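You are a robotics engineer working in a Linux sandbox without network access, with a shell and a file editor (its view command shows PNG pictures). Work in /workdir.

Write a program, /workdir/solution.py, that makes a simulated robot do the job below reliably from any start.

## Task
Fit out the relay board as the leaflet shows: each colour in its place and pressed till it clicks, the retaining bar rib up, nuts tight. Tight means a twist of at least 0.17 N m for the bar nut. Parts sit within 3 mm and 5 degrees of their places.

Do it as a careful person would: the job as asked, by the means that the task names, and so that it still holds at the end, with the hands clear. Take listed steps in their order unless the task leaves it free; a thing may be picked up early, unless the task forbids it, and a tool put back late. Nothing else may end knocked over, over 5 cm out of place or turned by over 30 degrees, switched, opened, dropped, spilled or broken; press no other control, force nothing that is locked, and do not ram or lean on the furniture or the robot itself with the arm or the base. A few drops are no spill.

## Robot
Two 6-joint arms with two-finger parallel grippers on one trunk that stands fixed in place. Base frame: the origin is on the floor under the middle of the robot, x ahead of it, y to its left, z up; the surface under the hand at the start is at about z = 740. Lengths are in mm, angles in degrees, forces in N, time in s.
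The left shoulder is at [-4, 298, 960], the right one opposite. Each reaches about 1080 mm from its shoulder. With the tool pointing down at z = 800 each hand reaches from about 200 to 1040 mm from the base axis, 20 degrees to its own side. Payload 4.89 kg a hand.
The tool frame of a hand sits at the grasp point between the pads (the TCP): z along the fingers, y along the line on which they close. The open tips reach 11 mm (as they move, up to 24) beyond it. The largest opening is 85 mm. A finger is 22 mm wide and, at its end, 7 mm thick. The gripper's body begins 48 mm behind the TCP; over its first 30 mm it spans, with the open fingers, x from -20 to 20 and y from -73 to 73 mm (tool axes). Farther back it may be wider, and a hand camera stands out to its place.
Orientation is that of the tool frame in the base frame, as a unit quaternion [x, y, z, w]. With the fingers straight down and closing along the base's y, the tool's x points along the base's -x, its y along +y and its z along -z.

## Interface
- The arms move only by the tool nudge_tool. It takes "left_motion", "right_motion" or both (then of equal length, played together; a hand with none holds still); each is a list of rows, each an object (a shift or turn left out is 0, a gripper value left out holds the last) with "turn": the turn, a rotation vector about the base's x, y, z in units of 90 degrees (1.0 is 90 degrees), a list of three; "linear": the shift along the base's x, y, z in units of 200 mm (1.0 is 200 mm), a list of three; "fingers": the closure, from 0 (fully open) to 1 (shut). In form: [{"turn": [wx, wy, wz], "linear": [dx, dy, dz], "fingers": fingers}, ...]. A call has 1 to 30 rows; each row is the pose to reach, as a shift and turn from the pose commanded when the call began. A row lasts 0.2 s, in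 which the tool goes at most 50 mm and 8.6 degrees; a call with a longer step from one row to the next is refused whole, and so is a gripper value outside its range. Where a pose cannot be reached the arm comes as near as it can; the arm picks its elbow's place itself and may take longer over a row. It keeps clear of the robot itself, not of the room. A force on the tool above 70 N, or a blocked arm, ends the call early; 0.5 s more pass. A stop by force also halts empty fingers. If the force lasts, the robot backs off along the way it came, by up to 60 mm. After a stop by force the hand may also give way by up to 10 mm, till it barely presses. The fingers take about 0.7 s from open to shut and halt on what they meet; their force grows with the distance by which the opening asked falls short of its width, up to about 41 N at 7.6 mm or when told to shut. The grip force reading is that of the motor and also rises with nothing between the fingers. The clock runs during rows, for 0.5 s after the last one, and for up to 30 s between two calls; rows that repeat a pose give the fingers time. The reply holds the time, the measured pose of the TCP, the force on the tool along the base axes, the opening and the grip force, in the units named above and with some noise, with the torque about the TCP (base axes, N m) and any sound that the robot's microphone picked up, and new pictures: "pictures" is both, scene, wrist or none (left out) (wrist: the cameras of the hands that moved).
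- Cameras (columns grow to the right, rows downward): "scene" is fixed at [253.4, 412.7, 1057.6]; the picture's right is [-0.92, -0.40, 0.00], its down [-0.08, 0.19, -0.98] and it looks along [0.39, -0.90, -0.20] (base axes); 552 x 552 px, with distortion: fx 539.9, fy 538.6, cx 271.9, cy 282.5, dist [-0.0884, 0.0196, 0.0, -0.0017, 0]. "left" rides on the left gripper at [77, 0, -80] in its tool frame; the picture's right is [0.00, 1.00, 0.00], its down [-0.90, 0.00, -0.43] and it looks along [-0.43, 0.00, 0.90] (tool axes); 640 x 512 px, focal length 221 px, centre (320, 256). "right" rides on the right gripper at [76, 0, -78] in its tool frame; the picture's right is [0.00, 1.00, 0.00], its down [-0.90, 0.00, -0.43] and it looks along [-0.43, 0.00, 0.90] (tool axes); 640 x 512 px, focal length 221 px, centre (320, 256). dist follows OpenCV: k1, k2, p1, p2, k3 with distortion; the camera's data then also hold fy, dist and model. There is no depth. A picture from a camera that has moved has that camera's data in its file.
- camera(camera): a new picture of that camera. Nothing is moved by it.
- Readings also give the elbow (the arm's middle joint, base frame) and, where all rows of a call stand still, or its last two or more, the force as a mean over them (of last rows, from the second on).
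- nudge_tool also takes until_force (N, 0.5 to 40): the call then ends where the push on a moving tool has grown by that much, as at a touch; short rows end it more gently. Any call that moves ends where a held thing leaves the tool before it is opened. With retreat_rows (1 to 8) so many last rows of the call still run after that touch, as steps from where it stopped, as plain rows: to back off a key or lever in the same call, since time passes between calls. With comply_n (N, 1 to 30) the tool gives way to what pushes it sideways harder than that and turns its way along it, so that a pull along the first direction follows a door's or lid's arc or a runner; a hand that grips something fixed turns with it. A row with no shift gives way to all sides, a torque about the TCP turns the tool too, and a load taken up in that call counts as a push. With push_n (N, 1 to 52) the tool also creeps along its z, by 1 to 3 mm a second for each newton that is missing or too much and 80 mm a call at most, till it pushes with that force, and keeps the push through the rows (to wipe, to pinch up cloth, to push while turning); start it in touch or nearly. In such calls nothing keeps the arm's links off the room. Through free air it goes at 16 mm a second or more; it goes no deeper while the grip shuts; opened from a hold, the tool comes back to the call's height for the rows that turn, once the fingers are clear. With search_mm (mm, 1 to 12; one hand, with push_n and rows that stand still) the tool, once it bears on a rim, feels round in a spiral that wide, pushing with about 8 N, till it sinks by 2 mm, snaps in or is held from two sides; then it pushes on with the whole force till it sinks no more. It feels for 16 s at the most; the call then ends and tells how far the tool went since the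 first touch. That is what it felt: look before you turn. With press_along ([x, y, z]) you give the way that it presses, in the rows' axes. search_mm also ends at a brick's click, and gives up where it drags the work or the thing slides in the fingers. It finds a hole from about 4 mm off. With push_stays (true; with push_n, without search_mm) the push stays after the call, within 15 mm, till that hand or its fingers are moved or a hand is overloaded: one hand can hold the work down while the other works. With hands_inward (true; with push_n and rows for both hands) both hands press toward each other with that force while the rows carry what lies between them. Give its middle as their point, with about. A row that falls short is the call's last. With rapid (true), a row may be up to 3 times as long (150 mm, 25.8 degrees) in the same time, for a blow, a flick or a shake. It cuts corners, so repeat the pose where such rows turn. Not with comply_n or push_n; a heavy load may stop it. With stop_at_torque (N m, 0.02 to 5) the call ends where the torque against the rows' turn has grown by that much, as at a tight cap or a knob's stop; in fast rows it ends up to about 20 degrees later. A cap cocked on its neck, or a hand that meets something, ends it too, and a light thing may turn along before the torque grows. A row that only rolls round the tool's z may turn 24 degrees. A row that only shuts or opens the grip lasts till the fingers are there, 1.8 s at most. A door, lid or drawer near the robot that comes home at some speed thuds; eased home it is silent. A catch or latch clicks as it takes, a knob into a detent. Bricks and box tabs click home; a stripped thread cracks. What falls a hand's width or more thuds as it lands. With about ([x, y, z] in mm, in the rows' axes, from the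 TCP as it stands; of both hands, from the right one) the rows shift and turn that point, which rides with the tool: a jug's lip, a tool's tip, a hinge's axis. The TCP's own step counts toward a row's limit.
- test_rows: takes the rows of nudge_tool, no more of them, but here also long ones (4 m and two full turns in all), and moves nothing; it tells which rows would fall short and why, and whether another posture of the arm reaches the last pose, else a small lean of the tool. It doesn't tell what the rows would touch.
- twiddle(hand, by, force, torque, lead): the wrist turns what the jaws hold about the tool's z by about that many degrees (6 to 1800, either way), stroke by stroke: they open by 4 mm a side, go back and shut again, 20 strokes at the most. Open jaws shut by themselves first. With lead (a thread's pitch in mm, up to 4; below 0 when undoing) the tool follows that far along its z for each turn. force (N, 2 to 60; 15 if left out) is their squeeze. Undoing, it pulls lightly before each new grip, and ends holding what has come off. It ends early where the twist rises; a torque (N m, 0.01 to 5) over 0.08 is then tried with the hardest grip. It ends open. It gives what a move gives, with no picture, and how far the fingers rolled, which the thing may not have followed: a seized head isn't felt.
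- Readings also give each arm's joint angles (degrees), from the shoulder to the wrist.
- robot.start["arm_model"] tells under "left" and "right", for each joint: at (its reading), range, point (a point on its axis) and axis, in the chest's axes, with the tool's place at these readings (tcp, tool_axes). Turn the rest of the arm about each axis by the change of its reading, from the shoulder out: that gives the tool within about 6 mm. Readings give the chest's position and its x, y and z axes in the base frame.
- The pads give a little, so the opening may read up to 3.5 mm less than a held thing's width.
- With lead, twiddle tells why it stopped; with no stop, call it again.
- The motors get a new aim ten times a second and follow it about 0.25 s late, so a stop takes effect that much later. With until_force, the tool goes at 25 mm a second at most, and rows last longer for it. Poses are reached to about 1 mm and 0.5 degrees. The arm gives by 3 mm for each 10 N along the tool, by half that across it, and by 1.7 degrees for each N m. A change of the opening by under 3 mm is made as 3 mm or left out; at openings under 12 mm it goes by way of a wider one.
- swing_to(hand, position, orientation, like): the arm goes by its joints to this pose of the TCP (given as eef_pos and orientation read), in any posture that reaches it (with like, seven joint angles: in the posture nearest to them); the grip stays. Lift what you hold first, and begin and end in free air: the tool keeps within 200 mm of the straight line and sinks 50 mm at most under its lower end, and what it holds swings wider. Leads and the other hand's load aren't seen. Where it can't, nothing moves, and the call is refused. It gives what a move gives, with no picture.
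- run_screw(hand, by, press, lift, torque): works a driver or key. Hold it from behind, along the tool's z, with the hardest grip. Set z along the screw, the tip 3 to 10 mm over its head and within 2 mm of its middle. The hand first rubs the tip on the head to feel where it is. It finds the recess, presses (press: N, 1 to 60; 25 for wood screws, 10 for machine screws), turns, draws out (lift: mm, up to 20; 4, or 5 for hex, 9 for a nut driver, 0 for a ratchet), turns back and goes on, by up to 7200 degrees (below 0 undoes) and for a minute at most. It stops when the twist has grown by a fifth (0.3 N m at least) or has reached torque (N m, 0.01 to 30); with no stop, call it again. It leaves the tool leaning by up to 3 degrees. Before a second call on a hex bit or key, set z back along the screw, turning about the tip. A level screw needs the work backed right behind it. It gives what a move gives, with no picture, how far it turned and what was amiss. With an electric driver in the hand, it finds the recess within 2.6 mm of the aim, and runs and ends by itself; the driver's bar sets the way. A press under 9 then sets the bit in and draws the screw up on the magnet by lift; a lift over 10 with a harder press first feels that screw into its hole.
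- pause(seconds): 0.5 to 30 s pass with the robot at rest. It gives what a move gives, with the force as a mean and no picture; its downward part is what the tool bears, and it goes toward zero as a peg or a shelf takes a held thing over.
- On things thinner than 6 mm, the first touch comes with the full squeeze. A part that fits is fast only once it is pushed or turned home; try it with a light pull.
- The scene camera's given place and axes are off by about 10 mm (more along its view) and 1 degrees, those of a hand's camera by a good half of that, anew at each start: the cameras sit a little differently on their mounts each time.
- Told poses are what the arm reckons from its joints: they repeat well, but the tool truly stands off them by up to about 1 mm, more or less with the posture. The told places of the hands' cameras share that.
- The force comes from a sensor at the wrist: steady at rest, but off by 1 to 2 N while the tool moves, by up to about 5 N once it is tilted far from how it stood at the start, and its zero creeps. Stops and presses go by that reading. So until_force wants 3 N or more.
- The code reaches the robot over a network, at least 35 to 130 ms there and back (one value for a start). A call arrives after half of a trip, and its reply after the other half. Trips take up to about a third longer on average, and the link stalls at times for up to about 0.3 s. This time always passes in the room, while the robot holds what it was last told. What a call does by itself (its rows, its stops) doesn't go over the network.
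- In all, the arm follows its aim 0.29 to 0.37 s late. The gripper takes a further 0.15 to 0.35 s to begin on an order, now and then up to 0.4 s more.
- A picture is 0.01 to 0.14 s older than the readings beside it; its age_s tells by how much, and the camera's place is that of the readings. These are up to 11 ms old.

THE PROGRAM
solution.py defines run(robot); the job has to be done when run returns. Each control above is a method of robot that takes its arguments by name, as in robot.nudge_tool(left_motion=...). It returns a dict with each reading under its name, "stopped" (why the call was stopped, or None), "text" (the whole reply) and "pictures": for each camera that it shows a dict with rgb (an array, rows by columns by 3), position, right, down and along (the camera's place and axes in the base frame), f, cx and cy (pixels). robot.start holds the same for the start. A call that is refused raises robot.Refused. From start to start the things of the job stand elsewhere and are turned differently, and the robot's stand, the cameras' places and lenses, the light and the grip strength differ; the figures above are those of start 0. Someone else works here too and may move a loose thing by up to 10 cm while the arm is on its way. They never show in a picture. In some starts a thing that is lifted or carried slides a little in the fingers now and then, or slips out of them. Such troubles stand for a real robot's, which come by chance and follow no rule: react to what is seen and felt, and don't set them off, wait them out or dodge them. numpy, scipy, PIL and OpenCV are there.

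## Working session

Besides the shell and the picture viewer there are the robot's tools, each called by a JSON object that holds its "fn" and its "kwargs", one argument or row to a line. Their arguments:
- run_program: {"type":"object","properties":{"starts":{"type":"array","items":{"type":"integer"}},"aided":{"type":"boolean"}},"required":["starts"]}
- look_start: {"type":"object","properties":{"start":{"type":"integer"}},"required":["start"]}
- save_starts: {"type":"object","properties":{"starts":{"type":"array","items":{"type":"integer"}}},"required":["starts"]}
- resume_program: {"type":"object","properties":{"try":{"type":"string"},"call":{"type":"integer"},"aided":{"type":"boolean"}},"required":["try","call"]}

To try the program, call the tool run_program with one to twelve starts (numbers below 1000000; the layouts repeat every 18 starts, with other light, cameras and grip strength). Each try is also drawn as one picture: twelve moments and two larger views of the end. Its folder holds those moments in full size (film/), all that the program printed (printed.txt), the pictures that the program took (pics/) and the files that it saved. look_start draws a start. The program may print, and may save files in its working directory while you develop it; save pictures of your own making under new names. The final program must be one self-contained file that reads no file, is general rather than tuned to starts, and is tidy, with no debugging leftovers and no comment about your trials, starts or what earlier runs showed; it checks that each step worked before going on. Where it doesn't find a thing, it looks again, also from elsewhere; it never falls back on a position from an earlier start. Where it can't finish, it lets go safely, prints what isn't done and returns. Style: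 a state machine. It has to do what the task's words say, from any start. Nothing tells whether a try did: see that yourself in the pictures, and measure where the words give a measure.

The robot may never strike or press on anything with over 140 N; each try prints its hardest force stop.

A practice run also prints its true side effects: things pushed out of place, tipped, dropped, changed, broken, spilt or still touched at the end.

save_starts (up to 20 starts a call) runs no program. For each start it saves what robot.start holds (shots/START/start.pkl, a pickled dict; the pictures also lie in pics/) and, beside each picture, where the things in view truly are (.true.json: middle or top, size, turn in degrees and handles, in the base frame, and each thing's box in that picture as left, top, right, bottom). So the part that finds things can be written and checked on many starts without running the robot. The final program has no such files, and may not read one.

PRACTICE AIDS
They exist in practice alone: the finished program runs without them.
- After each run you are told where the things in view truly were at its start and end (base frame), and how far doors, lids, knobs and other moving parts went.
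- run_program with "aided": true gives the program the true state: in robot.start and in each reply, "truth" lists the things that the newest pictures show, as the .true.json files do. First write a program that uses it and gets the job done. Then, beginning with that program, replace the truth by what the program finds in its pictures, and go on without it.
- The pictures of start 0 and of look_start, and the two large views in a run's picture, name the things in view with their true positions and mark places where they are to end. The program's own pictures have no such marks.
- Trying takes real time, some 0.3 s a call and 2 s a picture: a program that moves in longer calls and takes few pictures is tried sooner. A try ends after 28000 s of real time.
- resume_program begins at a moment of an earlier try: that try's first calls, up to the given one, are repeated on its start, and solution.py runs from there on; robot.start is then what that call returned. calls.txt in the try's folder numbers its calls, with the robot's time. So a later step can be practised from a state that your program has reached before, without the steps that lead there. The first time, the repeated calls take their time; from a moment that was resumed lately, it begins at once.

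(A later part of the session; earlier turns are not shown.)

```bash
cd /workdir; cat dev/src/55_map.py dev/src/60_plan.py
```

```text
# ------------------------------------------------------------------------------- the table top
# Maps have cells of 1 mm.  Their frame is the board's, lowered to the table.

MAP_LOW = np.array([-420, -560])
MAP_SIZE = np.array([920, 1360])
CELL = 3                 # of the coarse maps
COARSE = np.moveaxis(np.indices(MAP_SIZE), 0, -1)[::CELL, ::CELL] + MAP_LOW
UNSEEN = 270
LEAFLET_SLOPE = 1.8
LEVELS = (0, 3, 6, 10, 14, 18, 22, 27, 32, 38, 45, 52, 60, 70, 82, 96, 115, 140, 170, 210)


def footprint(points, margin=0):
    """The cells under the hull of some points."""
    cells = np.zeros(MAP_SIZE, np.uint8)
    fill_hull(cells, (points[:, :2] - MAP_LOW)[:, ::-1], 1)
    return cv2.dilate(cells, disc(margin)) > 0


def paint(heights, shape, pose):
    """Raise a map to the top of a shape."""
    corners = place(pose, shape.corners)[:, :2]
    low = np.clip(np.floor(corners.min(0)).astype(int) - MAP_LOW, 0, MAP_SIZE - 1)
    high = np.clip(np.ceil(corners.max(0)).astype(int) - MAP_LOW, 0, MAP_SIZE - 1) + 1
    x, y = grid(*[np.arange(a, b) for a, b in zip(low, high)])
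    far = 1e6
    eye = np.r_[corners.mean(0), far]
    depth = shape.cast(place(invert(pose), eye[None])[0],
                       place(invert(pose), np.c_[x + MAP_LOW[0], y + MAP_LOW[1], 0 * x]))[0]
    heights[x, y] = np.maximum(heights[x, y], np.clip(np.round(far * (1 - depth)), 0, UNSEEN))


class TableMap:
    """How high things on the table can be at the most: nothing stands where a camera has seen
    through to the bare table."""

    def __init__(self, table):
        self.table = table
        self.heights = np.full(MAP_SIZE, UNSEEN, np.int16)
        self.bare = np.zeros(MAP_SIZE, bool)

    def homography(self, view, level):
        """From the map's columns and rows at a level to a view's pixels."""
        lens = np.array([[view.focal, 0, view.centre[0], 0], [0, view.focal, view.centre[1], 0],
                         [0, 0, 1, 0]])
        cells = np.array([[0, 1, MAP_LOW[0]], [1, 0, MAP_LOW[1]], [0, 0, level], [0, 0, 1]])
        return lens @ invert(view.camera) @ self.table @ cells

    def to_map(self, view, mask, level):
        return cv2.warpPerspective(mask, self.homography(view, level), tuple(MAP_SIZE[::-1]),
                                   flags=cv2.INTER_NEAREST | cv2.WARP_INVERSE_MAP) > 0

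    def update(self, view, known):
        """Lower the map where a view shows bare table, and raise it where the view shows
        something that neither the map nor the known heights account for."""
        height = view.eye[2] - origin(self.table)[2]
        levels = [level for level in LEVELS if level < height - 25]
        usable = (view.free > 0.99) & (-view.rays[..., 2] > max(height / 480, 0.4))
        table = view.likeness('table')
        clear = cv2.medianBlur((usable & (table > 0.85)).astype(np.uint8), 3)
        patches = ndimage.label(cv2.morphologyEx(clear, cv2.MORPH_OPEN, disc(1)))[0]
        clear = ((patches > 0) & (np.bincount(patches.ravel())[patches] > 1500)).astype(np.uint8)
        for level in levels[::-1]:
            seen = self.to_map(view, clear, level)
            self.heights[seen & (self.heights > level)] = level
        self.bare |= seen
        standing = np.maximum(self.heights, known)
        hidden = np.zeros_like(clear)
        for level in levels:
            hidden |= cv2.warpPerspective((standing > level).astype(np.uint8),
                                          self.homography(view, level), clear.shape[::-1],
                                          flags=cv2.INTER_NEAREST)
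        new = usable & (table < 0.2) & (cv2.dilate(hidden, disc(4)) == 0)
        new = cv2.morphologyEx(new.astype(np.uint8), cv2.MORPH_OPEN, disc(3))
        for level in levels if new.any() else ():
            if 0 < level <= PILLAR.size[2]:
                self.heights[self.to_map(view, new, level) & (self.heights < level)] = level

    def find_bounds(self):
        """Work out the table's front edge, the walls beside it and the foot of the leaflets."""
        x, y = (np.arange(size) + low for size, low in zip(MAP_SIZE, MAP_LOW))
        self.front = x[self.bare.sum(1) > 100][0]
        rows = self.bare[(x > self.front) & (x < 150)]
        right, left = y[rows.argmax(1)], y[::-1][rows[:, ::-1].argmax(1)]
        self.walls = tuple(
            np.median(edge) + 12 * side if np.percentile(abs(edge - np.median(edge)), 70) < 3
            else 5000.0 * side for edge, side in ((right, -1), (left, 1)))
        covered = ~ndimage.maximum_filter1d(self.bare, 61, axis=0, origin=-30) & (x > 120)[:, None]
        foot = ndimage.median_filter(x[covered.argmax(0)], 101)
        self.ceiling = np.where(x[:, None] > foot, 8 + LEAFLET_SLOPE * (x[:, None] - foot), UNSEEN)
        inside = (y > np.median(right)) & (y < np.median(left))
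        self.open_top = (x[:, None] > self.front) & (x[:, None] < foot) & inside
        beside = (y < self.walls[0] + 16) | (y > self.walls[1] - 16)
        self.ceiling[(x[:, None] < self.front + 3) | beside] = 0
        self.ceiling = np.minimum(self.ceiling, UNSEEN).astype(np.int16)


def evidence(views, table, colour, levels):
    """Coarse maps of how much the views agree on a colour at each of some levels."""
    layers = []
    for level in levels:
        points = place(table, np.dstack([COARSE, np.full(COARSE.shape[:2], level)]))
        total, seen = 0.0, (520.0 / 200) ** -4
        for view in views:
            weight = view.sees(points) * (length(points - view.eye) / 200) ** -4
            total = total + weight * sample(view.likeness(colour), view.project(points))
            seen = seen + weight
        layers.append(total / seen)
    return np.array(layers, np.float32)


def spots_in(found, reach):
    """Yields the middles of the blobs in a coarse map with their strength, the strongest first."""
    while True:
        strength = found.max()
        near = length(COARSE - COARSE.reshape(-1, 2)[found.argmax()]) < reach
        if strength < 0.25:
            return
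        spot = COARSE[near & (found > 0.7 * strength)].mean(0)
        found[near] = 0
        yield np.r_[spot, 0.0], strength


def views_of(views, point, count, radius=22.0):
    """The views that show a place best, and from different sides."""
    ring = point + circle(radius, sides=6)
    ranks = {view: length(view.eye - point) + 0.5 * length((view.eye - point)[:2])
             + 300 * (1 - view.sees(ring).mean()) for view in views if view.sees(point[None])[0]}
    chosen = []
    while ranks and len(chosen) < count:
        chosen.append(min(ranks, key=ranks.get))
        del ranks[chosen[-1]]
        for view in ranks:
            ranks[view] += 100 * (unit(view.eye - point) @ unit(chosen[-1].eye - point) > 0.97)
    return chosen


def blobs(found, where):
    """What stands out in a coarse map in blobs of a part's size, in those cells of the map."""
    wide = cv2.morphologyEx(found, cv2.MORPH_OPEN, np.ones((1, 66 // CELL)))
    return (cv2.GaussianBlur(found, (0, 0), 4 / CELL) - wide) * where[::CELL, ::CELL]


def find_flat(views, table, kind, colour, where, count):
    """The poses of up to so many parts of a kind that rest flat on the table."""
    top = place(kind.rests[0 if kind.round else 1][0], kind.shape.corners)[:, 2].max()
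    found = blobs(evidence(views, table, colour, (11, top - 2)).max(0), where)
    fits = []
    for spot, strength in itertools.islice(spots_in(found, kind.shape.radius), count + 7):
        if len(fits) >= count and strength < 0.6:
            break
        spot = origin(table @ shift(*spot))
        best = views_of(views, spot + Z * top / 2, 3)
        pose, rating = fit_flat(best, kind, colour, spot) if best else (None, 0.0)
        if rating > kind.rating:
            fits.append((pose, rating))
            found[footprint(place(invert(table) @ pose, kind.shape.corners), 8)[::CELL, ::CELL]] = 0
    poses = []
    for pose, _ in sorted(fits, key=lambda fit: -fit[1]):
        if all(length(kind.middle(pose) - kind.middle(other)) > 14 for other in poses):
            poses.append(pose)
    return poses[:count]


def find_stray(views, ground, kind, colour, where):
    """The likeliest pose of a part that may have fallen onto anything, and its rating."""
    levels = np.arange(10, 80, 8)
    above = levels[:, None, None] - ground.heights[::CELL, ::CELL]
    layers = evidence(views, ground.table, colour, levels) * ((above > 5) & (above < 30))
    fits = []
    for spot, _ in itertools.islice(spots_in(blobs(layers.max(0), where), kind.shape.radius), 6):
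        spot = origin(ground.table @ shift(*spot))
        best = views_of(views, np.r_[spot[:2], ground.levels_near(spot)[-1] + 15], 3)
        pose, rating = fit_freely(best, kind, colour, spot, ground) if best else (None, 0.0)
        if rating > 0 and where[ground.cells(kind.middle(pose)[None])[1]]:
            fits.append((pose, rating))
        if best_fit(fits)[1] > kind.rating:
            break
    return best_fit(fits)


def find_bar(views, ground, where):
    """The bar's pose and its rating.  It may rest at a slant, or rolled onto an edge."""
    half, fits = 45, []
    for level in (9, 30, 52):
        found = evidence(views, ground.table, 'metal', (level + 1, level + 13)).max(0)
        best, best_angle = np.zeros(found.shape), np.zeros(found.shape)
        for angle in np.arange(0.0, 180, 2):
            pattern = np.zeros((2 * half + 1,) * 2, np.float32)
            for outline, value in ((rectangle(130, 26), -0.4), (rectangle(118, 12), 1.0)):
                fill_hull(pattern, place(turn(Z, angle), outline)[:, 1::-1] / CELL + half, value)
            match = cv2.filter2D(found, -1, pattern / (pattern > 0).sum()) * where[::CELL, ::CELL]
            best_angle[match > best] = angle
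            best = np.maximum(best, match)
        for _ in range(3):
            peak = np.unravel_index(best.argmax(), best.shape)
            if best[peak] < 0.2 or best_fit(fits)[1] > BAR.rating:
                break
            pose = ground.table @ shift(*COARSE[peak], level) @ turn(Z, best_angle[peak])
            fits.append(fit_bar(views_of(views, origin(pose), 5, 110), pose, ground))
            best[length(COARSE - COARSE[peak]) < 40] = 0
        if best_fit(fits)[1] > BAR.rating:
            break
    return best_fit(fits)


def fit_bar(views, pose, ground):
    guesses = [pose @ shift(z=7) @ turn(X, roll) @ shift(z=-7) for roll in (0, 35, -35)]
    pose, _ = best_fit(refine(views, BAR, 'metal', guess, (5, 3, 5, 8, 2.5, 1.2), pose, 9, ground)
                       for guess in guesses)
    return refine(views, BAR, 'metal', pose, (1.5, 1, 1.5, 5, 0.7, 0.4), pose, 12, ground)


# ---------------------------------------------------------------------------------- planning

SLACK = 2.0


class Space:
    """Heights over the table and the walls round it: tells where the hand and the arm fit."""

    def __init__(self, table, heights, walls, open_top=None):
        self.table, self.heights, self.walls, self.open_top = table, heights, walls, open_top
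        self.level = origin(table)[2]
        self.grown = {}

    def cells(self, points):
        """Points in the table's frame, and the cells under them."""
        local = place(invert(self.table), points)
        cells = np.clip(np.round(local[..., :2] - MAP_LOW).astype(int), 0, MAP_SIZE - 1)
        return local, (cells[..., 0], cells[..., 1])

    def room(self, points):
        """How far sets of points keep from other things, and from the edges of the open top."""
        cells = self.cells(points)[1]
        return [cv2.distanceTransform(free.astype(np.uint8), cv2.DIST_L2, 5)[cells].min(-1)
                for free in (self.heights <= 3, self.open_top)]

    def clearance(self, points):
        """How far sets of points keep above things; less than zero where they reach into them."""
        local, cells = self.cells(points)
        return (local[..., 2] - self.heights[cells]).min(-1)

    def levels_near(self, spot):
        """The levels of the faces near a spot, from the lowest up."""
        heights = self.heights[self.cells(spot + circle(8))[1]]
        return self.level + np.unique([heights.min(), heights.max()])

    def heights_within(self, radius):
        """The greatest height within a radius of each cell."""
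        if radius not in self.grown:
            grown = self.heights
            for _ in range(int(radius // 5)):
                grown = cv2.dilate(grown, disc(5))
            self.grown[radius] = cv2.dilate(grown, disc(radius % 5))
        return self.grown[radius]

    def holds(self, points, radius, headroom):
        """Whether all points of a set (the last axis but one) keep their distance."""
        local, cells = self.cells(points)
        above = local[..., 2] > self.heights_within(radius)[cells] + headroom
        inside = (local[..., 1] > self.walls[0] + radius) & (local[..., 1] < self.walls[1] - radius)
        return (above & inside).all(-1)

    def admits(self, arm, poses, opening, margin, load=None, slack=0.0):
        """Which tool poses the arm can take, with a margin round the fingers and their load."""
        if len(poses) == 0:
            return np.zeros(0, bool)
        fingers, body = hand_points(round(opening))
        headroom = 1.4 if margin < 8 else margin
        _, good, links = arm.solve(poses, slack)
        good[good] = self.holds(links[good], 50 - slack, 58 - slack)
        tests = [(body, margin + 4, min(margin + 3, 10)), (fingers, margin, headroom)]
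        for points, radius, above in tests + ([] if load is None else [(load, margin, headroom)]):
            for stride in (13, 1):
                for some in np.array_split(np.flatnonzero(good), len(good) // 300 + 1):
                    good[some] = self.holds(place(poses[some], points[::stride]), radius, above)
        return good


def route(arm, space, start, goal, openings, load=None):
    """Rows for a free way between two poses: up, across as low as will do, and down."""
    def raised(pose, height):
        return shift(z=max(space.level + height - origin(pose)[2], 0)) @ pose

    def across(first, second):
        poses = arm.trace(first, second, 12, 5)
        carried = [hand_points(round(opening))[0][::13] for opening in openings]
        lowest = place(poses, np.vstack(carried + ([] if load is None else [load[::5]])))[..., 2].min()
        ends = np.minimum(*[length((origin(poses) - origin(end))[:, :2]) for end in (start, goal)]) < 30
        return lowest > space.level + PILLAR.size[2] + 3 and all(
            space.admits(arm, some, opening, margin, load, SLACK).all()
            for opening in openings for some, margin in ((poses[ends], 1), (poses[~ends], 12)))

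    def rows(*keys):
        keys = [start, *keys, goal]
        legs = [arm.trace(a, b, 45 if 0 < k < len(keys) - 2 else 28)
                for k, (a, b) in enumerate(zip(keys, keys[1:])) if not np.allclose(a, b)]
        return np.concatenate(legs) if legs else goal[None]

    heights = (75, 85, 95, 105, 115, 125, 140, 170, 210, 270)
    for via_hub in (False, True):
        for height in heights:
            first, last = raised(start, height), raised(goal, height)
            upright = np.concatenate([arm.trace(start, first, 10), arm.trace(last, goal, 10)])
            _, good, links = arm.solve(upright, SLACK)
            if not good.all() or not space.holds(links + Z * 200, 42, 0).all():
                continue
            if not via_hub and across(first, last):
                return rows(first, last)
            for pull in (0.8, 0.6) if via_hub else ():
                middle = arm.blend(first, last, [0.5])[0]
                hub = upright_near(arm, middle, pull, space.level + height)
                if across(first, hub) and across(hub, last):
                    return rows(first, hub, last)
    return None


def upright_near(arm, pose, pull, height):
    """A pose with the tool straight down, drawn in from a given pose toward the arm's middle."""
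    out = origin(pose) - arm.shoulder
    ahead = unit(unit(out * [1, 1, 0]) + (1 - pull) * 2 * X)
    spot = arm.shoulder + ahead * max(pull * length(out[:2]), 450)
    roll = -arm.side * arm.solve(pose)[0][5]
    bearing = math.degrees(math.atan2(ahead[1], ahead[0]) - math.asin(
        arm.offset / length((spot - arm.shoulder)[:2])))
    return shift(spot[0], spot[1], height) @ turn(Z, bearing + roll) @ DOWN


def viewpoints(arm, target, *ranges):
    """Tool poses that show a target in the free part of the picture, with the distance, yaw, pitch
    and roll of each."""
    distance, yaw, pitch, roll = grid(*ranges)
    tools = turn(Z, yaw) @ turn(X, roll) @ turn(Y, -pitch) @ DOWN
    spots = origin(arm.mount) + distance[:, None] * unit(np.array([-0.2, 0.0, 1.0]))
    return shift(*target) @ tools @ shift(*-spots.T), distance, yaw, pitch, roll
```

```bash
cd /workdir; cat dev/src/65_grips.py dev/src/70_bench.py
```

```text
# ------------------------------------------------------------------------------------- grips
# A grip is the pose of the tool in the frame of the part that it holds.

HOVER = 48.0             # how far above a grip the hand stops to look
ROOMY, NARROW, TIGHT = (8.0, 3.0), (5.0, 2.0), (3.0, 1.0)    # gap to each pad, and margin round it
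IN_SOCKET = (4.0, 1.5)


class Grips(NamedTuple):
    poses: np.ndarray
    widths: np.ndarray       # between the pads
    tips: np.ndarray         # the corners of the fingertips
    costs: np.ndarray

    def only(self, some):
        return Grips(*(values[some] for values in self))

    def over_table(self, pose):
        """Which grips keep the hand off the table with the part in a pose over it, and their costs then."""
        body = np.vstack([np.vstack(solid) for solid in body_solids(0) + [camera_solid()]])
        tools = pose @ self.poses
        able = (place(pose, self.tips)[..., 2].min(1) > 2.2) & (lean(tools) < 72)
        able[able] = (tools[able, 2, :3] @ body.T).min(1) + tools[able, 2, 3] > 6.5
        return able, self._replace(costs=self.costs + (lean(tools) / 30) ** 2).only(able)


def faces_of(kind):
    """The pairs of faces by which a part can be held: a frame between them, with y along the
    line on which the fingers close, the faces' half extents along its x and z, and their gap."""
    x, y, top = kind.size
    body, half = shift(z=(kind.grip_from + top) / 2), (top - kind.grip_from) / 2
    if kind.round:
        return [(body @ turn(Z, angle), 4.0, half, y) for angle in range(0, 360, 15)]
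    if kind is BAR:
        return [(shift(along) @ body @ turn(Z, angle), 11.0, half, y)
                for along in range(-45, 46, 15) for angle in (0, 180)]
    return ([(body @ turn(Z, angle), x / 2, half, y) for angle in (0, 180)]
            + [(body @ turn(Z, angle), y / 2, half, x) for angle in (90, 270)]
            + [(shift(z=top / 2) @ turn(X, angle), x / 2 - 2, y / 2 - 2, top + 0.5)
               for angle in (90, 270)])


@functools.cache
def grips_of(kind):
    """Every grip in which enough of the pads bears on a part."""
    groups = []
    tilt, aside, depth = grid(np.arange(0.0, 360, 5), (-19, -14, -9, -6, -3, 0, 3, 6, 9, 14, 19),
                              np.arange(-12, 22, 1.0))
    tips = turn(Y, tilt) @ shift(aside, 0, depth)
    for face, half_x, half_z, width in faces_of(kind):
        x, z = grid(*[(np.arange(8) - 3.5) / 4 * min(half, 22) for half in (half_x, half_z)])
        on_pad = place(invert(tips), np.c_[x, 0 * x, z])
        covered = ((abs(on_pad[..., 0]) < 11) & (on_pad[..., 2] < 0)).mean(1)
        area = 4 * min(half_x, 22) * min(half_z, 22)
        bearing = np.minimum(covered * area / min(area, 330), 1)
        corners = place(face @ tips, rectangle(11, width / 2 + 7.5))
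        good = bearing > 0.28
        if kind is BAR:
            good &= (corners[..., 2].min(1) > PLATE_THICKNESS + 1) & (abs(tilt - 180) <= 30)
        costs = (25 * (1 - bearing) ** 2 + 0.25 * abs(aside) + 0.1 * abs(origin(face)[0])
                 + 4 * (width > kind.size[1] + 1))
        groups.append((face @ tips[good] @ shift(z=-tip_reach(width)), np.full(good.sum(), width),
                       corners[good], costs[good]))
    return Grips(*map(np.concatenate, zip(*groups)))


def fitting_grips(kind):
    """The grips, straight from above, in which a part is fitted."""
    return kind.turns @ shift(z=kind.tips + tip_reach(kind.size[1])) @ DOWN


def onward_grips(kind, rest):
    """Grips in which a part that rests in a given way is easily fitted or turned, and their width."""
    x, y, top = kind.size
    if rest[2, 2] > 0.9:
        return fitting_grips(kind)[::4 if kind.round else 1], y
    if rest[2, 2] < -0.9:
        tips, width = kind.turns[::4 if kind.round else 1] @ shift(z=top - 10.5) @ turn(Y, -45), y
    else:
        thickness, width = (x, y) if abs(rest[2, 0]) > 0.7 else (y, x)
        upper_side = turn(Z, [math.degrees(math.atan2(rest[2, 1], rest[2, 0]))])
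        tips = upper_side @ shift(7.5 - thickness / 2, 0, top / 2 + 1) @ turn(Y, -120)
    return tips @ shift(z=-tip_reach(width)), width


def lean(poses):
    """How far tools are from pointing straight down."""
    return np.degrees(np.arccos(np.clip(-poses[..., 2, 2], -1, 1)))


def effort(arm, poses, start):
    """A cost for going to poses from a given one, and for straining the arm there."""
    joints, good, _ = arm.solve(poses)
    travel = abs(joints - arm.solve(start)[0]) @ [0.03, 0.03, 0.03, 0.02, 0.02, 0.012]
    spare = np.minimum(joints - arm.limits[:, 0], arm.limits[:, 1] - joints)
    return np.where(good, travel + 5 * ramp(spare, 18, 0).sum(-1), np.inf)


def admitted(costs, admits, limit=1):
    """The indices of the cheapest few candidates that pass a test."""
    order, passed = np.argsort(costs)[:np.isfinite(costs).sum()], []
    for start in range(0, len(order), 150):
        some = order[start:start + 150]
        passed += list(some[admits(some)])
        if len(passed) >= limit:
            break
    return passed[:limit]


def hover(tools, height=HOVER):
    """Poses above those of a grip; the way down keeps the part between the fingers."""
    across = tools[..., :3, 1]
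    up = unit(Z - across * across[..., 2:])
    return shift(*np.moveaxis(height * up, -1, 0)) @ tools


@dataclass
class Plan:
    """How to take a part, and where to put it: in its place, or on the table for another grip."""
    grip: np.ndarray
    width: float
    room: tuple
    rest: np.ndarray         # how the part is to stand on the table, if it goes there
    target: np.ndarray
    final: bool

    @property
    def opening(self):
        return self.width + 2 * self.room[0]


class Planner:
    """Finds grips for one part, and spots to put it down, among everything else."""

    def __init__(self, arm, space, kind):
        self.arm, self.space, self.kind = arm, space, kind

    def takes(self, tools, width, room):
        """Which tool poses leave room to come down open, to shut and to look from above."""
        opening, margin = width + 2 * room[0], room[1]
        good = self.space.admits(self.arm, tools, opening, margin)
        good[good] = self.space.admits(self.arm, tools[good], width, margin)
        for rise in (0, 35):
            good[good] = self.space.admits(self.arm, shift(z=rise) @ hover(tools[good]), opening, margin)
        return good

    def plan(self, pose, goal, rooms):
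        """The shortest way on for a part; without a goal it is only moved aside."""
        rests = [rest for rest, _ in self.kind.rests[:1 if self.kind is BAR else None]]
        if pose[2, 2] < -0.5 and len(rests) > 2:
            rests[1] = shift(z=3) @ self.kind.standing(turn(Y, -100))    # let go so, it settles on its side
        ways = [functools.partial(self.by_way_of_table, pose, rest) for rest in rests]
        if goal is not None:
            ways.insert(0, functools.partial(self.direct, pose, goal))
        return next(filter(None, (way(room) for way in ways for room in rooms)), None)

    def direct(self, pose, goal, room):
        grips, width = fitting_grips(self.kind), self.kind.size[1]
        tools = pose @ grips
        costs = effort(self.arm, tools, self.arm.pose)
        costs[lean(tools) > (9 if self.kind is BAR else 3)] = np.inf
        for k in admitted(costs, lambda some: self.takes(tools[some], width, room), 3):
            target = self.fitting_pose(goal, grips[k], tools[k])
            if target is not None:
                return Plan(grips[k], width, room, self.kind.rests[0][0], target, True)
        return None

    def fitting_pose(self, goal, grip, start):
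        """Of the like poses of a part in its place, the one that suits a grip best."""
        targets = goal @ self.kind.turns
        tools = targets @ grip
        costs = effort(self.arm, tools, start)
        if self.kind is NUT:         # the wrist needs room to roll either way
            costs += abs(self.arm.solve(tools)[0][:, 5]) / 10
        if self.kind is PILLAR:      # no finger is to come between it and a relay
            costs += 60 * abs(tools[:, :3, 1] @ goal[:3, 1])
        best = admitted(costs, lambda some: self.takes(tools[some], self.kind.size[1], IN_SOCKET))
        return targets[best[0]] if best else None

    def askew(self, pose):
        """A plan in which the fingers come down askew to a part, and turn it square as they shut."""
        middle = shift(*self.kind.middle(pose))
        for angle in (0, 4, -4, 8, -8, 12, -12, 16, -16, 21, -21):
            squared = middle @ turn(Z, angle) @ invert(middle) @ pose
            plan = self.plan(squared, None, [(2 + abs(angle) / 6, TIGHT[1])])
            if plan:
                back = invert(squared) @ pose
                return replace(plan, grip=invert(back) @ plan.grip, rest=plan.rest @ back,
                               target=plan.target @ back)
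        return None

    def by_way_of_table(self, pose, rest, room):
        _, grips = grips_of(self.kind).over_table(shift(z=-self.space.level) @ pose)
        rests = rest @ self.kind.turns[:1 if abs(rest[2, 2]) > 0.9 else None]
        way, pick = np.nonzero(abs(rests[:, 2, :3] @ grips.poses[:, :3, 1].T) < 0.1)     # the pads end level
        able, (poses, widths, _, costs) = grips.only(pick).over_table(rests[way])
        rests, tools = rests[way[able]], pose @ poses
        costs += effort(self.arm, tools, self.arm.pose)

        def takes(some):
            good = np.zeros(len(some), bool)
            for width in np.unique(widths[some]):
                same = widths[some] == width
                good[same] = self.takes(tools[some[same]], width, room)
            return good

        for _ in range(8):
            best = admitted(costs, takes)
            if not best:
                return None
            rest, grip, width = rests[best[0]], poses[best[0]], widths[best[0]]
            target = self.spot(rest, grip, width, pose @ grip)
            if target is not None:
                return Plan(grip, width, room, rest, target, False)
            alike = abs((rests @ poses - rest @ grip)[:, :3, :3]).max((1, 2)) < 0.01
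            costs[alike | (costs < costs[best[0]])] = np.inf
        return None

    def spot(self, rest, grip, width, start):
        """A pose on bare table for a held part, from which it can be taken on."""
        kind, space = self.kind, self.space
        next_grips, next_width = onward_grips(kind, rest)
        x, y, yaw = grid(np.arange(-200.0, 180, 20), np.arange(-400.0, 400, 20), np.arange(0.0, 360, 15))
        poses = space.table @ shift(x, y) @ turn(Z, yaw) @ rest
        room, inland = space.room(place(poses, kind.shape.probes if kind is BAR else kind.shape.corners))
        poses, room, inland = (some[(room > 12) & (inland > 32)] for some in (poses, room, inland))
        costs = (effort(self.arm, poses @ grip, start) + 12 * ramp(room, 42, 12) + 10 * ramp(inland, 120, 32)
                 + np.min([effort(self.arm, poses @ g, start) for g in next_grips], 0)
                 + length(origin(poses) - origin(start)) / 50
                 + length(origin(poses) - origin(space.table)) / 120)

        def takes(some):
            good = self.takes(poses[some] @ grip, width, ROOMY)
            good[good] = np.any([self.takes(poses[some[good]] @ g, next_width, ROOMY) for g in next_grips], 0)
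            return good

        best = admitted(costs, takes)
        return poses[best[0]] if best else None


# ------------------------------------------------------------------------------------- bench

@dataclass(eq=False)
class Part:
    kind: Kind
    colour: str
    pose: np.ndarray
    flat: bool = False       # it is known to rest flat on the table
    fitted: bool = False
    views: list = field(default_factory=list)     # close views of it as it lies now

    def __str__(self):
        return f'{self.colour} {self.kind.name}'

    @property
    def middle(self):
        return self.kind.middle(self.pose)

    def offset(self, pose):
        """How far the part's corners are from those of a pose."""
        corners = self.kind.shape.corners
        return length(place(pose, corners) - place(self.pose, corners)).max()


def blind_space(board):
    """The room that can be counted on round the board before the table is mapped."""
    behind = np.arange(MAP_SIZE[0]) + MAP_LOW[0] - 165
    heights = np.clip(behind * LEAFLET_SLOPE, 70, UNSEEN).astype(np.int16)
    return Space(board @ shift(z=-BOARD_HEIGHT), np.tile(heights[:, None], MAP_SIZE[1]), (-435, 5000))


class Bench:
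    """What is known of the board, the table and the parts, and the moves that rely on it."""

    def __init__(self, arm, board):
        self.arm, self.board = arm, board
        self.palette = self.map = self.held = None
        self.parts = []
        self.clutter = np.zeros(MAP_SIZE, bool)      # where things stand that are no parts
        self.touched = np.zeros(MAP_SIZE, bool)      # where the fingers have met something: slivers count

    @property
    def table(self):
        return self.board @ shift(z=-BOARD_HEIGHT)

    @property
    def level(self):
        return origin(self.table)[2]

    @property
    def resting(self):
        return [part for part in self.parts if part is not self.held]

    @property
    def loose(self):
        return [part for part in self.resting if not part.fitted]

    # the map

    def outline(self, part, margin):
        return footprint(place(invert(self.table) @ part.pose, part.kind.shape.corners), margin)

    def around(self, spot, radius):
        return footprint(place(invert(self.table), spot + circle(radius)))

    def known_heights(self, without=()):
        """The heights of the board and of the parts."""
        heights = np.zeros(MAP_SIZE, np.int16)
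        paint(heights, BOARD_SHAPE, shift(z=BOARD_HEIGHT))
        for part in self.resting:
            if part not in without:
                paint(heights, part.kind.shape, invert(self.table) @ part.pose)
        return heights

    def other_heights(self):
        """The heights of everything else, less the slivers that known things hide from view."""
        covered = footprint(rectangle(*BOARD_HALF), 3)
        for part in self.resting:
            covered |= self.outline(part, 3)
        heights = np.minimum(self.map.heights, self.map.ceiling) * ~covered
        fringe = cv2.dilate(covered.astype(np.uint8), disc(12)) > 0
        return np.select([self.touched, fringe], [heights, cv2.morphologyEx(heights, cv2.MORPH_OPEN, disc(4))],
                         cv2.morphologyEx(heights, cv2.MORPH_OPEN, disc(2)))

    def space(self, without=()):
        """The room for the arm, perhaps as if some parts were not there."""
        if self.map is None:
            return blind_space(self.board)
        heights = np.maximum(self.other_heights(), self.known_heights(without))
        return Space(self.table, heights, self.map.walls, self.map.open_top)

    def ground(self):
        """What a fallen part may lie on: the table, the board and the fitted parts."""
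        heights = np.zeros(MAP_SIZE, np.int16)
        paint(heights, SLAB, shift(z=BOARD_HEIGHT))
        for part in self.parts:
            if part.fitted:
                paint(heights, part.kind.shape, invert(self.table) @ part.pose)
        return Space(self.table, cv2.erode(heights, disc(2)), self.map.walls)

    def planner(self, part, without=()):
        return Planner(self.arm, self.space([part, *without]), part.kind)

    def draw_map(self, views):
        self.palette = Palette(views, self.board)
        self.map = TableMap(self.table)
        self.notice(*views)
        self.map.find_bounds()

    def notice(self, *views):
        """Take views into the map."""
        known = self.known_heights()
        for view in views:
            view.palette = self.palette
            if self.map is not None and self.held is None:
                self.map.update(view, known)

    def notice_touch(self):
        """Take into the map that the fingers have met something, until it is seen not to be so."""
        self.touched |= self.around(origin(self.arm.pose), 55)
        for tip, _ in finger_solids(self.arm.opening)[::2]:
            corners = place(invert(self.table) @ self.arm.pose, tip)
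            under = footprint(corners, 2)
            self.map.heights[under] = np.maximum(self.map.heights[under], corners[:, 2].min() + 2)

    # the parts

    def missing(self):
        """How many parts of each kind and colour are not accounted for."""
        return (collections.Counter((step.kind, step.colour) for step in leaflet())
                - collections.Counter((part.kind, part.colour) for part in self.parts))

    def vacant(self, where):
        """Those cells of the map in which a missing part could lie."""
        where = where & self.map.open_top & ~self.clutter
        for part in self.loose:
            where &= ~self.outline(part, 1)
        return where

    def enrol(self, part, where):
        """Take a part into the list if it lies in those cells of the map."""
        if (self.around(part.middle, 1) & where).any():
            self.parts.append(part)

    def take_stock(self, views):
        """Find the bar, and the parts that rest flat on the table."""
        where = ~footprint(rectangle(*BOARD_HALF))
        self.retrieve(views, BAR, 'metal', self.map.open_top, 0.0)
        for (kind, colour), count in self.missing().items():
            vacant = self.vacant(where)
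            for pose in [] if kind is BAR else find_flat(views, self.table, kind, colour, vacant, count):
                self.enrol(Part(kind, colour, pose, flat=True), vacant)
        if not self.missing():
            self.clutter = cv2.dilate(self.other_heights(), disc(3)) > 0

    def retrieve(self, views, kind, colour, where, doubt):
        """Look through views for a part, however it lies, and tell whether it was found."""
        if not views:
            return False
        count, ground = len(self.parts), self.ground()
        self.screen(views, colour)
        if kind is BAR:
            where = self.map.open_top
            pose, rating = find_bar(views, ground, where)
        else:
            where = self.vacant(where)
            pose, rating = find_stray(views, ground, kind, colour, where)
        if rating > kind.rating - doubt:
            self.enrol(Part(kind, colour, pose), where)
        return len(self.parts) > count

    def screen(self, views, colour, subject=None):
        """Let views know which fitted parts stand in the way, or have the colour that is sought."""
        for view in views:
            view.hide_behind([(part.kind.shape, part.pose, part.colour == colour)
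                              for part in self.parts if part.fitted and part is not subject])
        return views

    def forget(self, part):
        """Strike off a part that is not where it was; its place counts as taken till seen bare."""
        if part is self.held:
            self.held = None
        else:
            paint(self.map.heights, part.kind.shape, invert(self.table) @ part.pose)
        self.parts.remove(part)

    def pick_up(self, part):
        near = self.outline(part, 12)
        self.map.heights[near] = self.other_heights()[near]
        self.held = part

    def put_down(self, pose):
        part, self.held = self.held, None
        part.pose, part.flat, part.views = pose, False, []

    # moves

    def go(self, pose, opening=None, load=None, look=True):
        """Go to a pose by a free way, and look from there."""
        openings = {round(self.arm.opening), round(opening or self.arm.opening)}
        way = route(self.arm, self.space(), self.arm.pose, pose, openings, load)
        if way is None:
            raise Trouble('there is no free way')
        view = self.arm.follow(way, opening, look)
        if look:
            self.notice(view)
        return view

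    def look_at(self, target, distance, yaw=0.0, pitch=0.0):
        """A view of a place, from about the given side of the board, as a list of one or none."""
        arm, space = self.arm, self.space()
        poses, distances, yaws, pitches, rolls = viewpoints(
            arm, target, distance + np.array([0, 50, 110]), np.arange(-180.0, 180, 15),
            pitch + np.array([0, 10, 20, 30, 45]), (0, 15, -15, 30, -30))
        costs = (abs(pitches - pitch) + abs(rolls) + abs(wrap(yaws - yaw - heading(self.board))) / 4
                 + (distances - distance) / 2)
        for k in admitted(costs, lambda some: space.admits(arm, poses[some], FULL_OPENING, 12), 6):
            if route(arm, space, arm.pose, poses[k], {round(arm.opening), FULL_OPENING}) is not None:
                return [self.go(poses[k], FULL_OPENING)]
        return []

    def look_round(self, target, distance):
        """Views of a place from three sides."""
        return [view for yaw, pitch in ((0, 0), (75, 15), (-75, 15))
                for view in self.look_at(target, distance, yaw, pitch)]

    def look_over(self, yaw=0.0):
        """Views of the table all round the board."""
        spots = ((-130, 0), (-130, 250), (10, 270), (140, 250), (150, 0), (140, -250), (10, -270),
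                 (-130, -250))
        return [view for x, y in spots for view in self.look_at(
            origin(self.table @ shift(x, y)), 280, yaw, 10 * (x > 100))]
```

```bash
cd /workdir; cat dev/src/80_job.py
```

```text
# --------------------------------------------------------------------------- the state machine

SEARCH_WIDTHS = (3, 5)   # of the spirals in which a way in is felt for
PLUG_PUSHES = (20, 30, 40)       # N, tried in turn till a plug has snapped in
NUT_LEAD, NUT_THREAD = 1.0, 6.0  # how far a nut goes in one turn, and in all
NUT_TORQUE = 0.33        # N m asked of the wrist, which leaves well over the 0.17 that is due
SETBACKS, STATES = 14, 200       # allowed for each step


class Job:
    """Each state is a method that does its share and returns the next state, or None."""

    def __init__(self, robot):
        self.robot = robot
        self.arms = [Arm(robot, hand) for hand in ('right', 'left')]
        self.overviews = [arm.view() for arm in self.arms]
        self.ruled_out = []      # places that seemed to hold what was sought, and did not
        self.views = []
        self.todo = leaflet()
        self.bench = self.arm = self.part = self.plan = None
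        self.setbacks = self.vain_searches = self.states = 0

    def run(self):
        state = self.find_board
        while state:
            self.states += 1
            if self.setbacks > SETBACKS or self.states > STATES:
                state = self.withdraw
            try:
                state = state()
            except Exception as trouble:     # a refused call or any other fault is a setback too
                print(f'{state.__name__}: {trouble}')
                state = self.after_setback(state)
        for step in self.todo:
            print('not done:', step)

    def after_setback(self, state):
        self.setbacks += 1
        if state == self.withdraw:
            return None
        return self.recover if self.bench and self.bench.parts else self.find_board

    @property
    def step(self):
        return self.todo[0]

    @property
    def goal(self):
        return self.bench.board @ self.step.place

    @property
    def doubt(self):
        """How far a sighting's rating may fall short; it grows while a part cannot be found."""
        return min(0.2 + 0.07 * self.vain_searches, 0.45)

    @property
    def holding(self):
        return -4 < self.arm.opening - self.plan.width < 2.5

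    @property
    def held_pose(self):
        return self.arm.pose @ invert(self.plan.grip)

    @property
    def height(self):
        """How far the held part is above its target."""
        return origin(self.held_pose)[2] - origin(self.plan.target)[2]

    def above_target(self, height):
        """The pose of the tool that has the held part so far above its target."""
        return shift(z=height) @ self.plan.target @ self.plan.grip

    # getting to know the bench

    def find_board(self):
        """Find the board in the hands' pictures, going toward the likeliest place until sure."""
        for _ in range(8):
            board, match = guess_board(self.overviews, (650, 0), 750, TABLE_LEVEL + BOARD_HEIGHT, 5.0,
                                       self.ruled_out)
            self.arms.sort(key=lambda arm: length(origin(board) - arm.shoulder))
            arm = self.arms[0]
            way = np.r_[origin(board)[:2], TABLE_LEVEL + 340] - origin(arm.pose)
            far = length(way[:2]) > 110
            way[:2] *= 110 / max(length(way[:2]), 110)
            if match < 0.7 and far and arm.solve(shift(*way) @ arm.pose)[1]:
                self.overviews.append(arm.move(shift(*way) @ arm.pose, 30, look=True))
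            elif match < 0.55:
                self.ruled_out.append(origin(board))
            else:
                self.arm = arm
                self.bench = Bench(arm, board @ turn(Z, 180 * (board[:3, 0] @ origin(board) < 0)))
                return self.park_other_arm
        raise Trouble('the board is not in sight')

    def park_other_arm(self):
        """Draw the arm that is farther from the board out of the way."""
        idle, space = self.arms[1], self.bench.space()
        for x, y in ((380, 420), (330, 330), (380, 200)):
            parked = shift(x, -y * idle.side, TABLE_LEVEL + 310) @ DOWN
            way = route(idle, space, idle.pose, parked, [FULL_OPENING])
            if way is not None:
                idle.follow(way)
                break
        return self.confirm_board

    def confirm_board(self):
        """Make sure of the board by its sockets."""
        bench = self.bench
        for yaw in (0, 60, -60):
            for view in bench.look_at(origin(bench.board), 260, yaw):
                board, sockets = board_near(view, bench.board)
                if sockets >= 5:
                    bench.board, self.views = board, [view]
                    return self.calibrate_camera
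                self.overviews.append(view)
        self.ruled_out.append(origin(bench.board))
        raise Trouble('that is not the board')

    def calibrate_camera(self):
        """Find how the camera sits on the hand, by looking at the sockets from all sides."""
        bench, boards = self.bench, [self.bench.board]
        for yaw, pitch in ((-80, 20), (-140, 0), (0, 22), (0, -20), (80, 20), (130, 0)):
            for view in bench.look_at(origin(bench.board), 205, yaw, pitch):
                board, sockets = best_fit([board_near(view, bench.board), board_in_view(view, bench.board, 24)])
                if sockets >= 4 and length(turn_between(board, bench.board)) < 5:
                    self.views.append(view)
                    boards.append(board)
        sides = np.array([view.tool[:2, 1] for view in self.views])
        if len(sides) < 4 or (sides @ sides.T).min() > 0.3:
            raise Trouble('the sockets were not seen from enough sides')
        self.arm.mount, bench.board = calibrate(self.views, boards, self.arm.mount)
        return self.map_table

    def map_table(self):
        """Look the table over, feel its level, and find the parts."""
        bench, arm = self.bench, self.arm
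        views = self.views + bench.look_over()
        bench.draw_map(views)
        level = self.feel_table() + BOARD_HEIGHT
        arm.mount, bench.board = calibrate(views, [bench.board] * len(views), arm.mount, level)
        bench.draw_map(views)
        bench.take_stock(views)
        self.views, self.ruled_out = [], []
        return self.choose

    def feel_table(self):
        """The table's level, by a touch of the shut fingers on a bare spot near the board."""
        bench, arm, space = self.bench, self.arm, self.bench.space()
        x, y, yaw = grid(np.arange(-200.0, 180, 10), np.arange(-300.0, 300, 10), (0, 90, -90))
        tools = bench.table @ shift(x, y, tip_reach(0) + 2) @ turn(Z, yaw) @ DOWN
        room, inland = space.room(origin(tools)[:, None])
        costs = np.hypot(x, y) + abs(yaw) / 3 + 300 * ramp(np.minimum(room, inland - 20), 32, 12)
        for k in admitted(costs, lambda some: Planner(arm, space, None).takes(tools[some], 0, ROOMY)):
            bench.go(hover(tools[k]), 1, look=False)
            arm.feel(hover(tools[k], 5), 4, 6)
            met = arm.feel(hover(tools[k], -8), 0.5, 3.5)
            level = origin(arm.pose)[2] - tip_reach(0)
            arm.move(hover(tools[k]))
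            if met and abs(level - bench.level) < 4:
                return level
        return bench.level

    # choosing and finding the next part

    def choose(self):
        """Decide which part to take next, and how."""
        self.part = None
        if not self.todo:
            return self.withdraw
        bench, step = self.bench, self.step
        parts = [part for part in bench.loose if (part.kind, part.colour) == (step.kind, step.colour)]
        parts.sort(key=lambda part: length(part.middle - origin(self.goal)))
        if not parts:
            return self.search
        circuit = footprint(rectangle(*CIRCUIT_HALF))
        on_board = [part for part in bench.loose if (bench.outline(part, 0) & circuit).any()]
        choices = [(part, self.goal if part in parts else None) for part in on_board or parts]
        for part, goal in choices:
            if (part.flat or part.views) and self.adopt(part, goal, (ROOMY, NARROW)):
                return self.approach
            if not part.views:
                self.part = part
                return self.study
        for part, goal in choices:
            if self.adopt(part, goal, (TIGHT,)):
                return self.approach
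        self.part = choices[0][0]
        return self.make_room

    def adopt(self, part, goal, rooms, away_from=None):
        """Make a plan for a part, and tell whether there is one."""
        self.part, planner = part, self.bench.planner(part)
        if away_from:
            planner.space.open_top = planner.space.open_top & ~self.bench.around(away_from.middle, 110)
        for pose in part.kind.readings(part.pose):
            self.plan = planner.plan(pose, goal, rooms)
            if self.plan:
                part.pose = pose
                return True
        return False

    def make_room(self):
        """Free a part that the hand cannot get at: move its neighbours away, or take it askew."""
        bench, hemmed = self.bench, self.part
        near = [part for part in bench.loose
                if part is not hemmed and (bench.outline(part, 0) & bench.around(hemmed.middle, 110)).any()]
        if not bench.planner(hemmed, near).plan(hemmed.pose, None, (TIGHT,)):
            self.plan = bench.planner(hemmed).askew(hemmed.pose)
            if self.plan:
                return self.approach
        for part in sorted(near, key=lambda part: length(part.middle - hemmed.middle)):
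            if self.adopt(part, None, (ROOMY, NARROW, TIGHT), hemmed):
                return self.approach if part.flat or part.views else self.study
        self.part = hemmed
        raise Trouble(f'there is no way to take the {hemmed}')

    def study(self):
        """Look at the part closely from three sides, and fit it afresh."""
        bench, part, ground = self.bench, self.part, self.bench.ground()
        part.views = bench.screen(bench.look_round(part.middle, 240 if part.kind is BAR else 195), part.colour)
        if not part.views:
            raise Trouble(f'the {part} cannot be looked at')
        if part.kind is BAR:
            pose, rating = fit_bar(part.views, part.pose, ground)
        else:
            sighting = (part.views, part.kind, part.colour)
            pose, rating = fit_flat(*sighting, np.r_[part.middle[:2], bench.level])
            slanted = best_fit([fit_freely(*sighting, part.middle, ground),
                                refine_freely(*sighting, part.pose, 2, 8, ground)])
            on_table = ground.clearance(place(pose, part.kind.shape.probes)) > -1
            part.flat = on_table and rating > slanted[1] - 0.07
            pose, rating = (pose, rating) if part.flat else slanted
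        if rating < part.kind.rating - self.doubt:
            self.ruled_out.append(part.middle)
            raise Trouble(f'the {part} is not where it seemed to be')
        part.pose = pose
        return self.choose

    def search(self):
        """Look for a part round where it was last known to be, and then all over the table."""
        bench, lost = self.bench, self.part
        if lost in bench.loose:
            bench.forget(lost)
        sought, self.part = lost or self.step, None
        if not bench.missing()[sought.kind, sought.colour]:
            return self.choose
        where = bench.map.open_top.copy()
        for spot in self.ruled_out[-3:]:
            where &= ~bench.around(spot, 12)
        if lost:
            spot = np.r_[lost.middle[:2], bench.level + BOARD_HEIGHT]
            if bench.retrieve(bench.look_round(spot, 250), lost.kind, lost.colour,
                              where & bench.around(spot, 190), self.doubt):
                return self.choose
        yaw = (0, 50, -50)[self.vain_searches % 3]
        if bench.retrieve(bench.look_over(yaw) + bench.look_round(origin(bench.board), 230),
                          sought.kind, sought.colour, where, self.doubt):
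            return self.choose
        self.vain_searches += 1
        self.ruled_out = []
        raise Trouble(f'the {sought.colour} {sought.kind.name} is not to be seen')

    # handling a part

    def approach(self):
        """Go above the grip, and make sure by a picture that the part lies as it should."""
        bench, part, plan = self.bench, self.part, self.plan
        views = bench.screen([bench.go(hover(part.pose @ plan.grip), plan.opening)], part.colour)
        if part.flat:
            pose, _ = refine_flat(views, part.kind, part.colour, part.pose, 2, 4)
        else:
            pose, _ = refine_freely(views + part.views, part.kind, part.colour, part.pose, 1, 2.5, bench.ground())
        match, moved = Match(views[0], part.kind, part.colour, pose), part.offset(pose)
        allowance = self.doubt + 0.1 if part.views else 0.1
        unlike = match.share > 0.3 and match(pose) < part.kind.rating - allowance
        if not part.views and (unlike or moved > 4.5):
            return self.study
        if unlike:
            self.ruled_out.append(part.middle)
            raise Trouble(f'the {part} is not where it was')
        tools, part.pose = np.array([part.pose, pose]) @ plan.grip, pose
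        free = bench.planner(part).takes(tools, plan.width, (plan.room[0], TIGHT[1]))
        return self.take if moved < 6 and (free[1] or free[0] and moved < 3) else self.choose

    def take(self):
        """Come down round the part, shut the fingers and lift."""
        arm, part, plan = self.arm, self.part, self.plan
        tool = part.pose @ plan.grip
        arm.move(hover(tool, HOVER - 8), 6)
        arm.feel(tool, 2.5, 5)
        miss = place(invert(tool), origin(arm.pose)[None])[0]
        if length(miss) > 3.5:
            self.bench.notice_touch()
            raise Trouble(f'the fingers met something beside the {part}')
        arm.set_fingers(0)
        if not self.holding:
            opening = arm.opening
            arm.set_fingers(plan.opening)
            raise Trouble(f'the fingers shut to {opening:.0f} mm, not on the {part}')
        plan.grip = plan.grip @ shift(miss[0], 0, miss[2])
        self.bench.pick_up(part)
        arm.move(hover(tool), 8)
        return self.carry

    def carry(self):
        """Bring the part above its target."""
        part, plan = self.part, self.plan
        height = max(HOVER, self.step.entry + 20) if plan.final else HOVER
        self.bench.go(self.above_target(height), load=place(invert(plan.grip), part.kind.shape.surface),
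                      look=False)
        self.make_sure_of_hold()
        if not plan.final:
            return self.set_down
        return {NUT: self.start_nut, PILLAR: self.slip_on, BAR: self.slip_on}.get(part.kind, self.plug_in)

    def make_sure_of_hold(self):
        if not self.holding:
            raise Trouble(f'the {self.part} has left the fingers')

    def set_down(self):
        """Lower the part till it touches the table, and let go."""
        for height, step, force in ((8, 4, 6), (-6, 0.5, 3), (-20, 0.5, 3)):
            if self.arm.feel(self.above_target(height), step, force):
                break
        if self.height > 14:
            raise Trouble('the spot on the table is not free')
        square = abs(self.plan.rest[2, :3]).max() > 0.999
        as_planned = abs(self.height) < 3.5 and not self.setbacks
        self.let_go(self.plan.target, ROOMY[0])
        self.part.flat = square and as_planned and self.part.kind is not BAR
        return self.choose

    def let_go(self, pose, gap):
        self.arm.set_fingers(self.plan.width + 2 * gap)
        self.bench.put_down(pose)
        self.arm.move(shift(z=HOVER) @ self.arm.pose, 10)

    # fitting a part

    def lower_to_entry(self):
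        """Lower the part from above its socket or stud till it meets that, or is a little way in."""
        arm, entry = self.arm, self.step.entry
        if self.height < entry + 5:
            arm.move(shift(z=entry + 8 - self.height) @ arm.pose, 5)
        if not arm.feel(self.above_target(entry + 6), 4, 6):
            arm.feel(self.above_target(entry - 8), 0.6, 4)

    def plug_in(self):
        """Feel a plug into its socket, hold it upright there and push it in."""
        arm = self.arm
        arm.heard_snap = False
        for width in SEARCH_WIDTHS:
            self.lower_to_entry()
            arm.feel_round(width, 8)
            self.make_sure_of_hold()
            entered = self.height < RIM_HEIGHT - 1.8
            if entered or arm.heard_snap:
                break
        upright = shift(*origin(self.held_pose) - origin(self.plan.target)) @ self.above_target(0)
        arm.move(upright)
        arm.feel(shift(z=-35) @ upright, 1.2, PLUG_PUSHES[0] + 4)
        if not entered and not arm.heard_snap:
            raise Trouble(f'the {self.step} did not go in')
        self.let_go(self.plan.target, IN_SOCKET[0])
        self.part.fitted = arm.heard_snap
        return self.press_home

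    def press_home(self):
        """Press on a plug's top with the shut fingers, so that it has snapped in and sits square."""
        arm, part, grip = self.arm, self.part, self.plan.grip
        top = part.pose @ shift(*Z * (part.kind.size[2] + tip_reach(0)) - origin(grip)) @ grip
        arm.set_fingers(1)
        met = arm.feel(shift(z=6) @ top, 4, 6) or arm.feel(shift(z=-4) @ top, 0.8, 4)
        for force in PLUG_PUSHES if met else ():
            arm.feel(shift(z=-32) @ top, 1.1, force)
            if arm.heard_snap:
                break
        part.fitted = met and arm.heard_snap
        arm.move(shift(z=35) @ top)
        if not part.fitted:
            raise Trouble(f'the {self.step} did not snap in')
        return self.check

    def slip_on(self):
        """Feel a pillar or the bar over the studs, and push it down to its seat."""
        arm, entry = self.arm, self.step.entry
        for width in SEARCH_WIDTHS:
            self.lower_to_entry()
            if self.height < entry - 7:
                arm.feel(self.above_target(-2), 2, 4)
            if self.height > 1.5:
                arm.feel_round(width, 12)
            if 1.5 < self.height < entry - 4:
                arm.feel(shift(z=-self.height - 20) @ arm.pose, 1.2, 22)
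            self.make_sure_of_hold()
            if self.height < 2.5:
                self.let_go(self.plan.target, IN_SOCKET[0])
                self.part.fitted = True
                return self.check
        raise Trouble(f'the {self.step} did not go down')

    def start_nut(self):
        """Feel a nut onto its stud, where it sinks as far as its thread begins."""
        for width in SEARCH_WIDTHS:
            self.lower_to_entry()
            if self.height > self.step.entry - 4:
                self.arm.feel_round(width, 8)
            self.make_sure_of_hold()
            if self.height < self.step.entry - 3:
                return self.tighten
        raise Trouble(f'the {self.step} did not go on')

    def tighten(self):
        """Run the nut down its stud until the twist rises; take it off again if it will not seat."""
        arm = self.arm
        tight, run_down = False, 0.0
        while not tight and run_down < 1.7 * NUT_THREAD:
            tight, angle = arm.twiddle(1080, NUT_TORQUE, NUT_LEAD)
            run_down += max(angle, 90) / 360 * NUT_LEAD
        if tight and (run_down > NUT_THREAD - 1 or self.height < 1.5):
            self.let_go(self.plan.target, IN_SOCKET[0] + 2)
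            self.part.fitted = True
            return self.check
        for _ in range(4):
            if not self.holding:
                arm.twiddle(-1080, 2 * NUT_TORQUE, -NUT_LEAD)
        raise Trouble(f'the {self.step} did not seat')

    def check(self):
        """Make sure by pictures that the part stays in its place."""
        bench, part = self.bench, self.part

        def in_place(views):
            pose, rating = refine_flat(bench.screen(views, part.colour, part), part.kind, part.colour,
                                       part.pose, 1, 0, 5)
            return rating > 0.5 and part.offset(pose) < 5

        view = self.arm.move(self.arm.pose, look=True)
        bench.notice(view)
        if not in_place([view]) and not in_place(bench.look_round(part.middle, 210)):
            part.fitted = False
            raise Trouble(f'the {self.step} has not stayed there')
        return self.tick_off

    def tick_off(self):
        """Count the step as done."""
        print('done:', self.todo.pop(0))
        self.ruled_out, self.arm.missed = [], []
        self.setbacks = self.vain_searches = self.states = 0
        return self.choose

    # setbacks

    def recover(self):
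        """Back off after a setback, and go on from how things are then."""
        bench, arm = self.bench, self.arm
        arm.read(self.robot.pause(seconds=1))
        if bench.held and not self.holding:
            self.part.pose = self.held_pose
            bench.forget(self.part)
        rise = max(bench.level + 110 - origin(arm.pose)[2], 0)
        if rise > 1:
            arm.move(hover(arm.pose, rise), 8)
        if self.part and self.part.fitted:
            return self.tick_off
        return self.put_aside if bench.held else self.search if self.todo else self.withdraw

    def put_aside(self):
        """Find a spot on the table for a part that cannot go where it was meant to."""
        bench, part, plan = self.bench, self.part, self.plan
        if not plan.final:
            taken = footprint(place(invert(bench.table) @ plan.target, part.kind.shape.corners), 15)
            bench.map.heights[taken] = PILLAR.size[2]
        target = bench.planner(part).spot(plan.rest, plan.grip, plan.width, self.arm.pose)
        if target is None:
            raise Trouble(f'there is no spot for the {part}')
        plan.target, plan.final = target, False
        return self.carry

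    def withdraw(self):
        """Let go of anything that is still held, on whatever is below it, and take the hand away."""
        bench, arm = self.bench, self.arm
        if bench is None:
            return None
        if bench.held:
            arm.feel(shift(z=bench.level - origin(arm.pose)[2]) @ arm.pose, 4, 4)
            self.let_go(self.held_pose, NARROW[0])
        bench.look_at(origin(bench.board), 330)
        return None


def run(robot):
    Job(robot).run()
```

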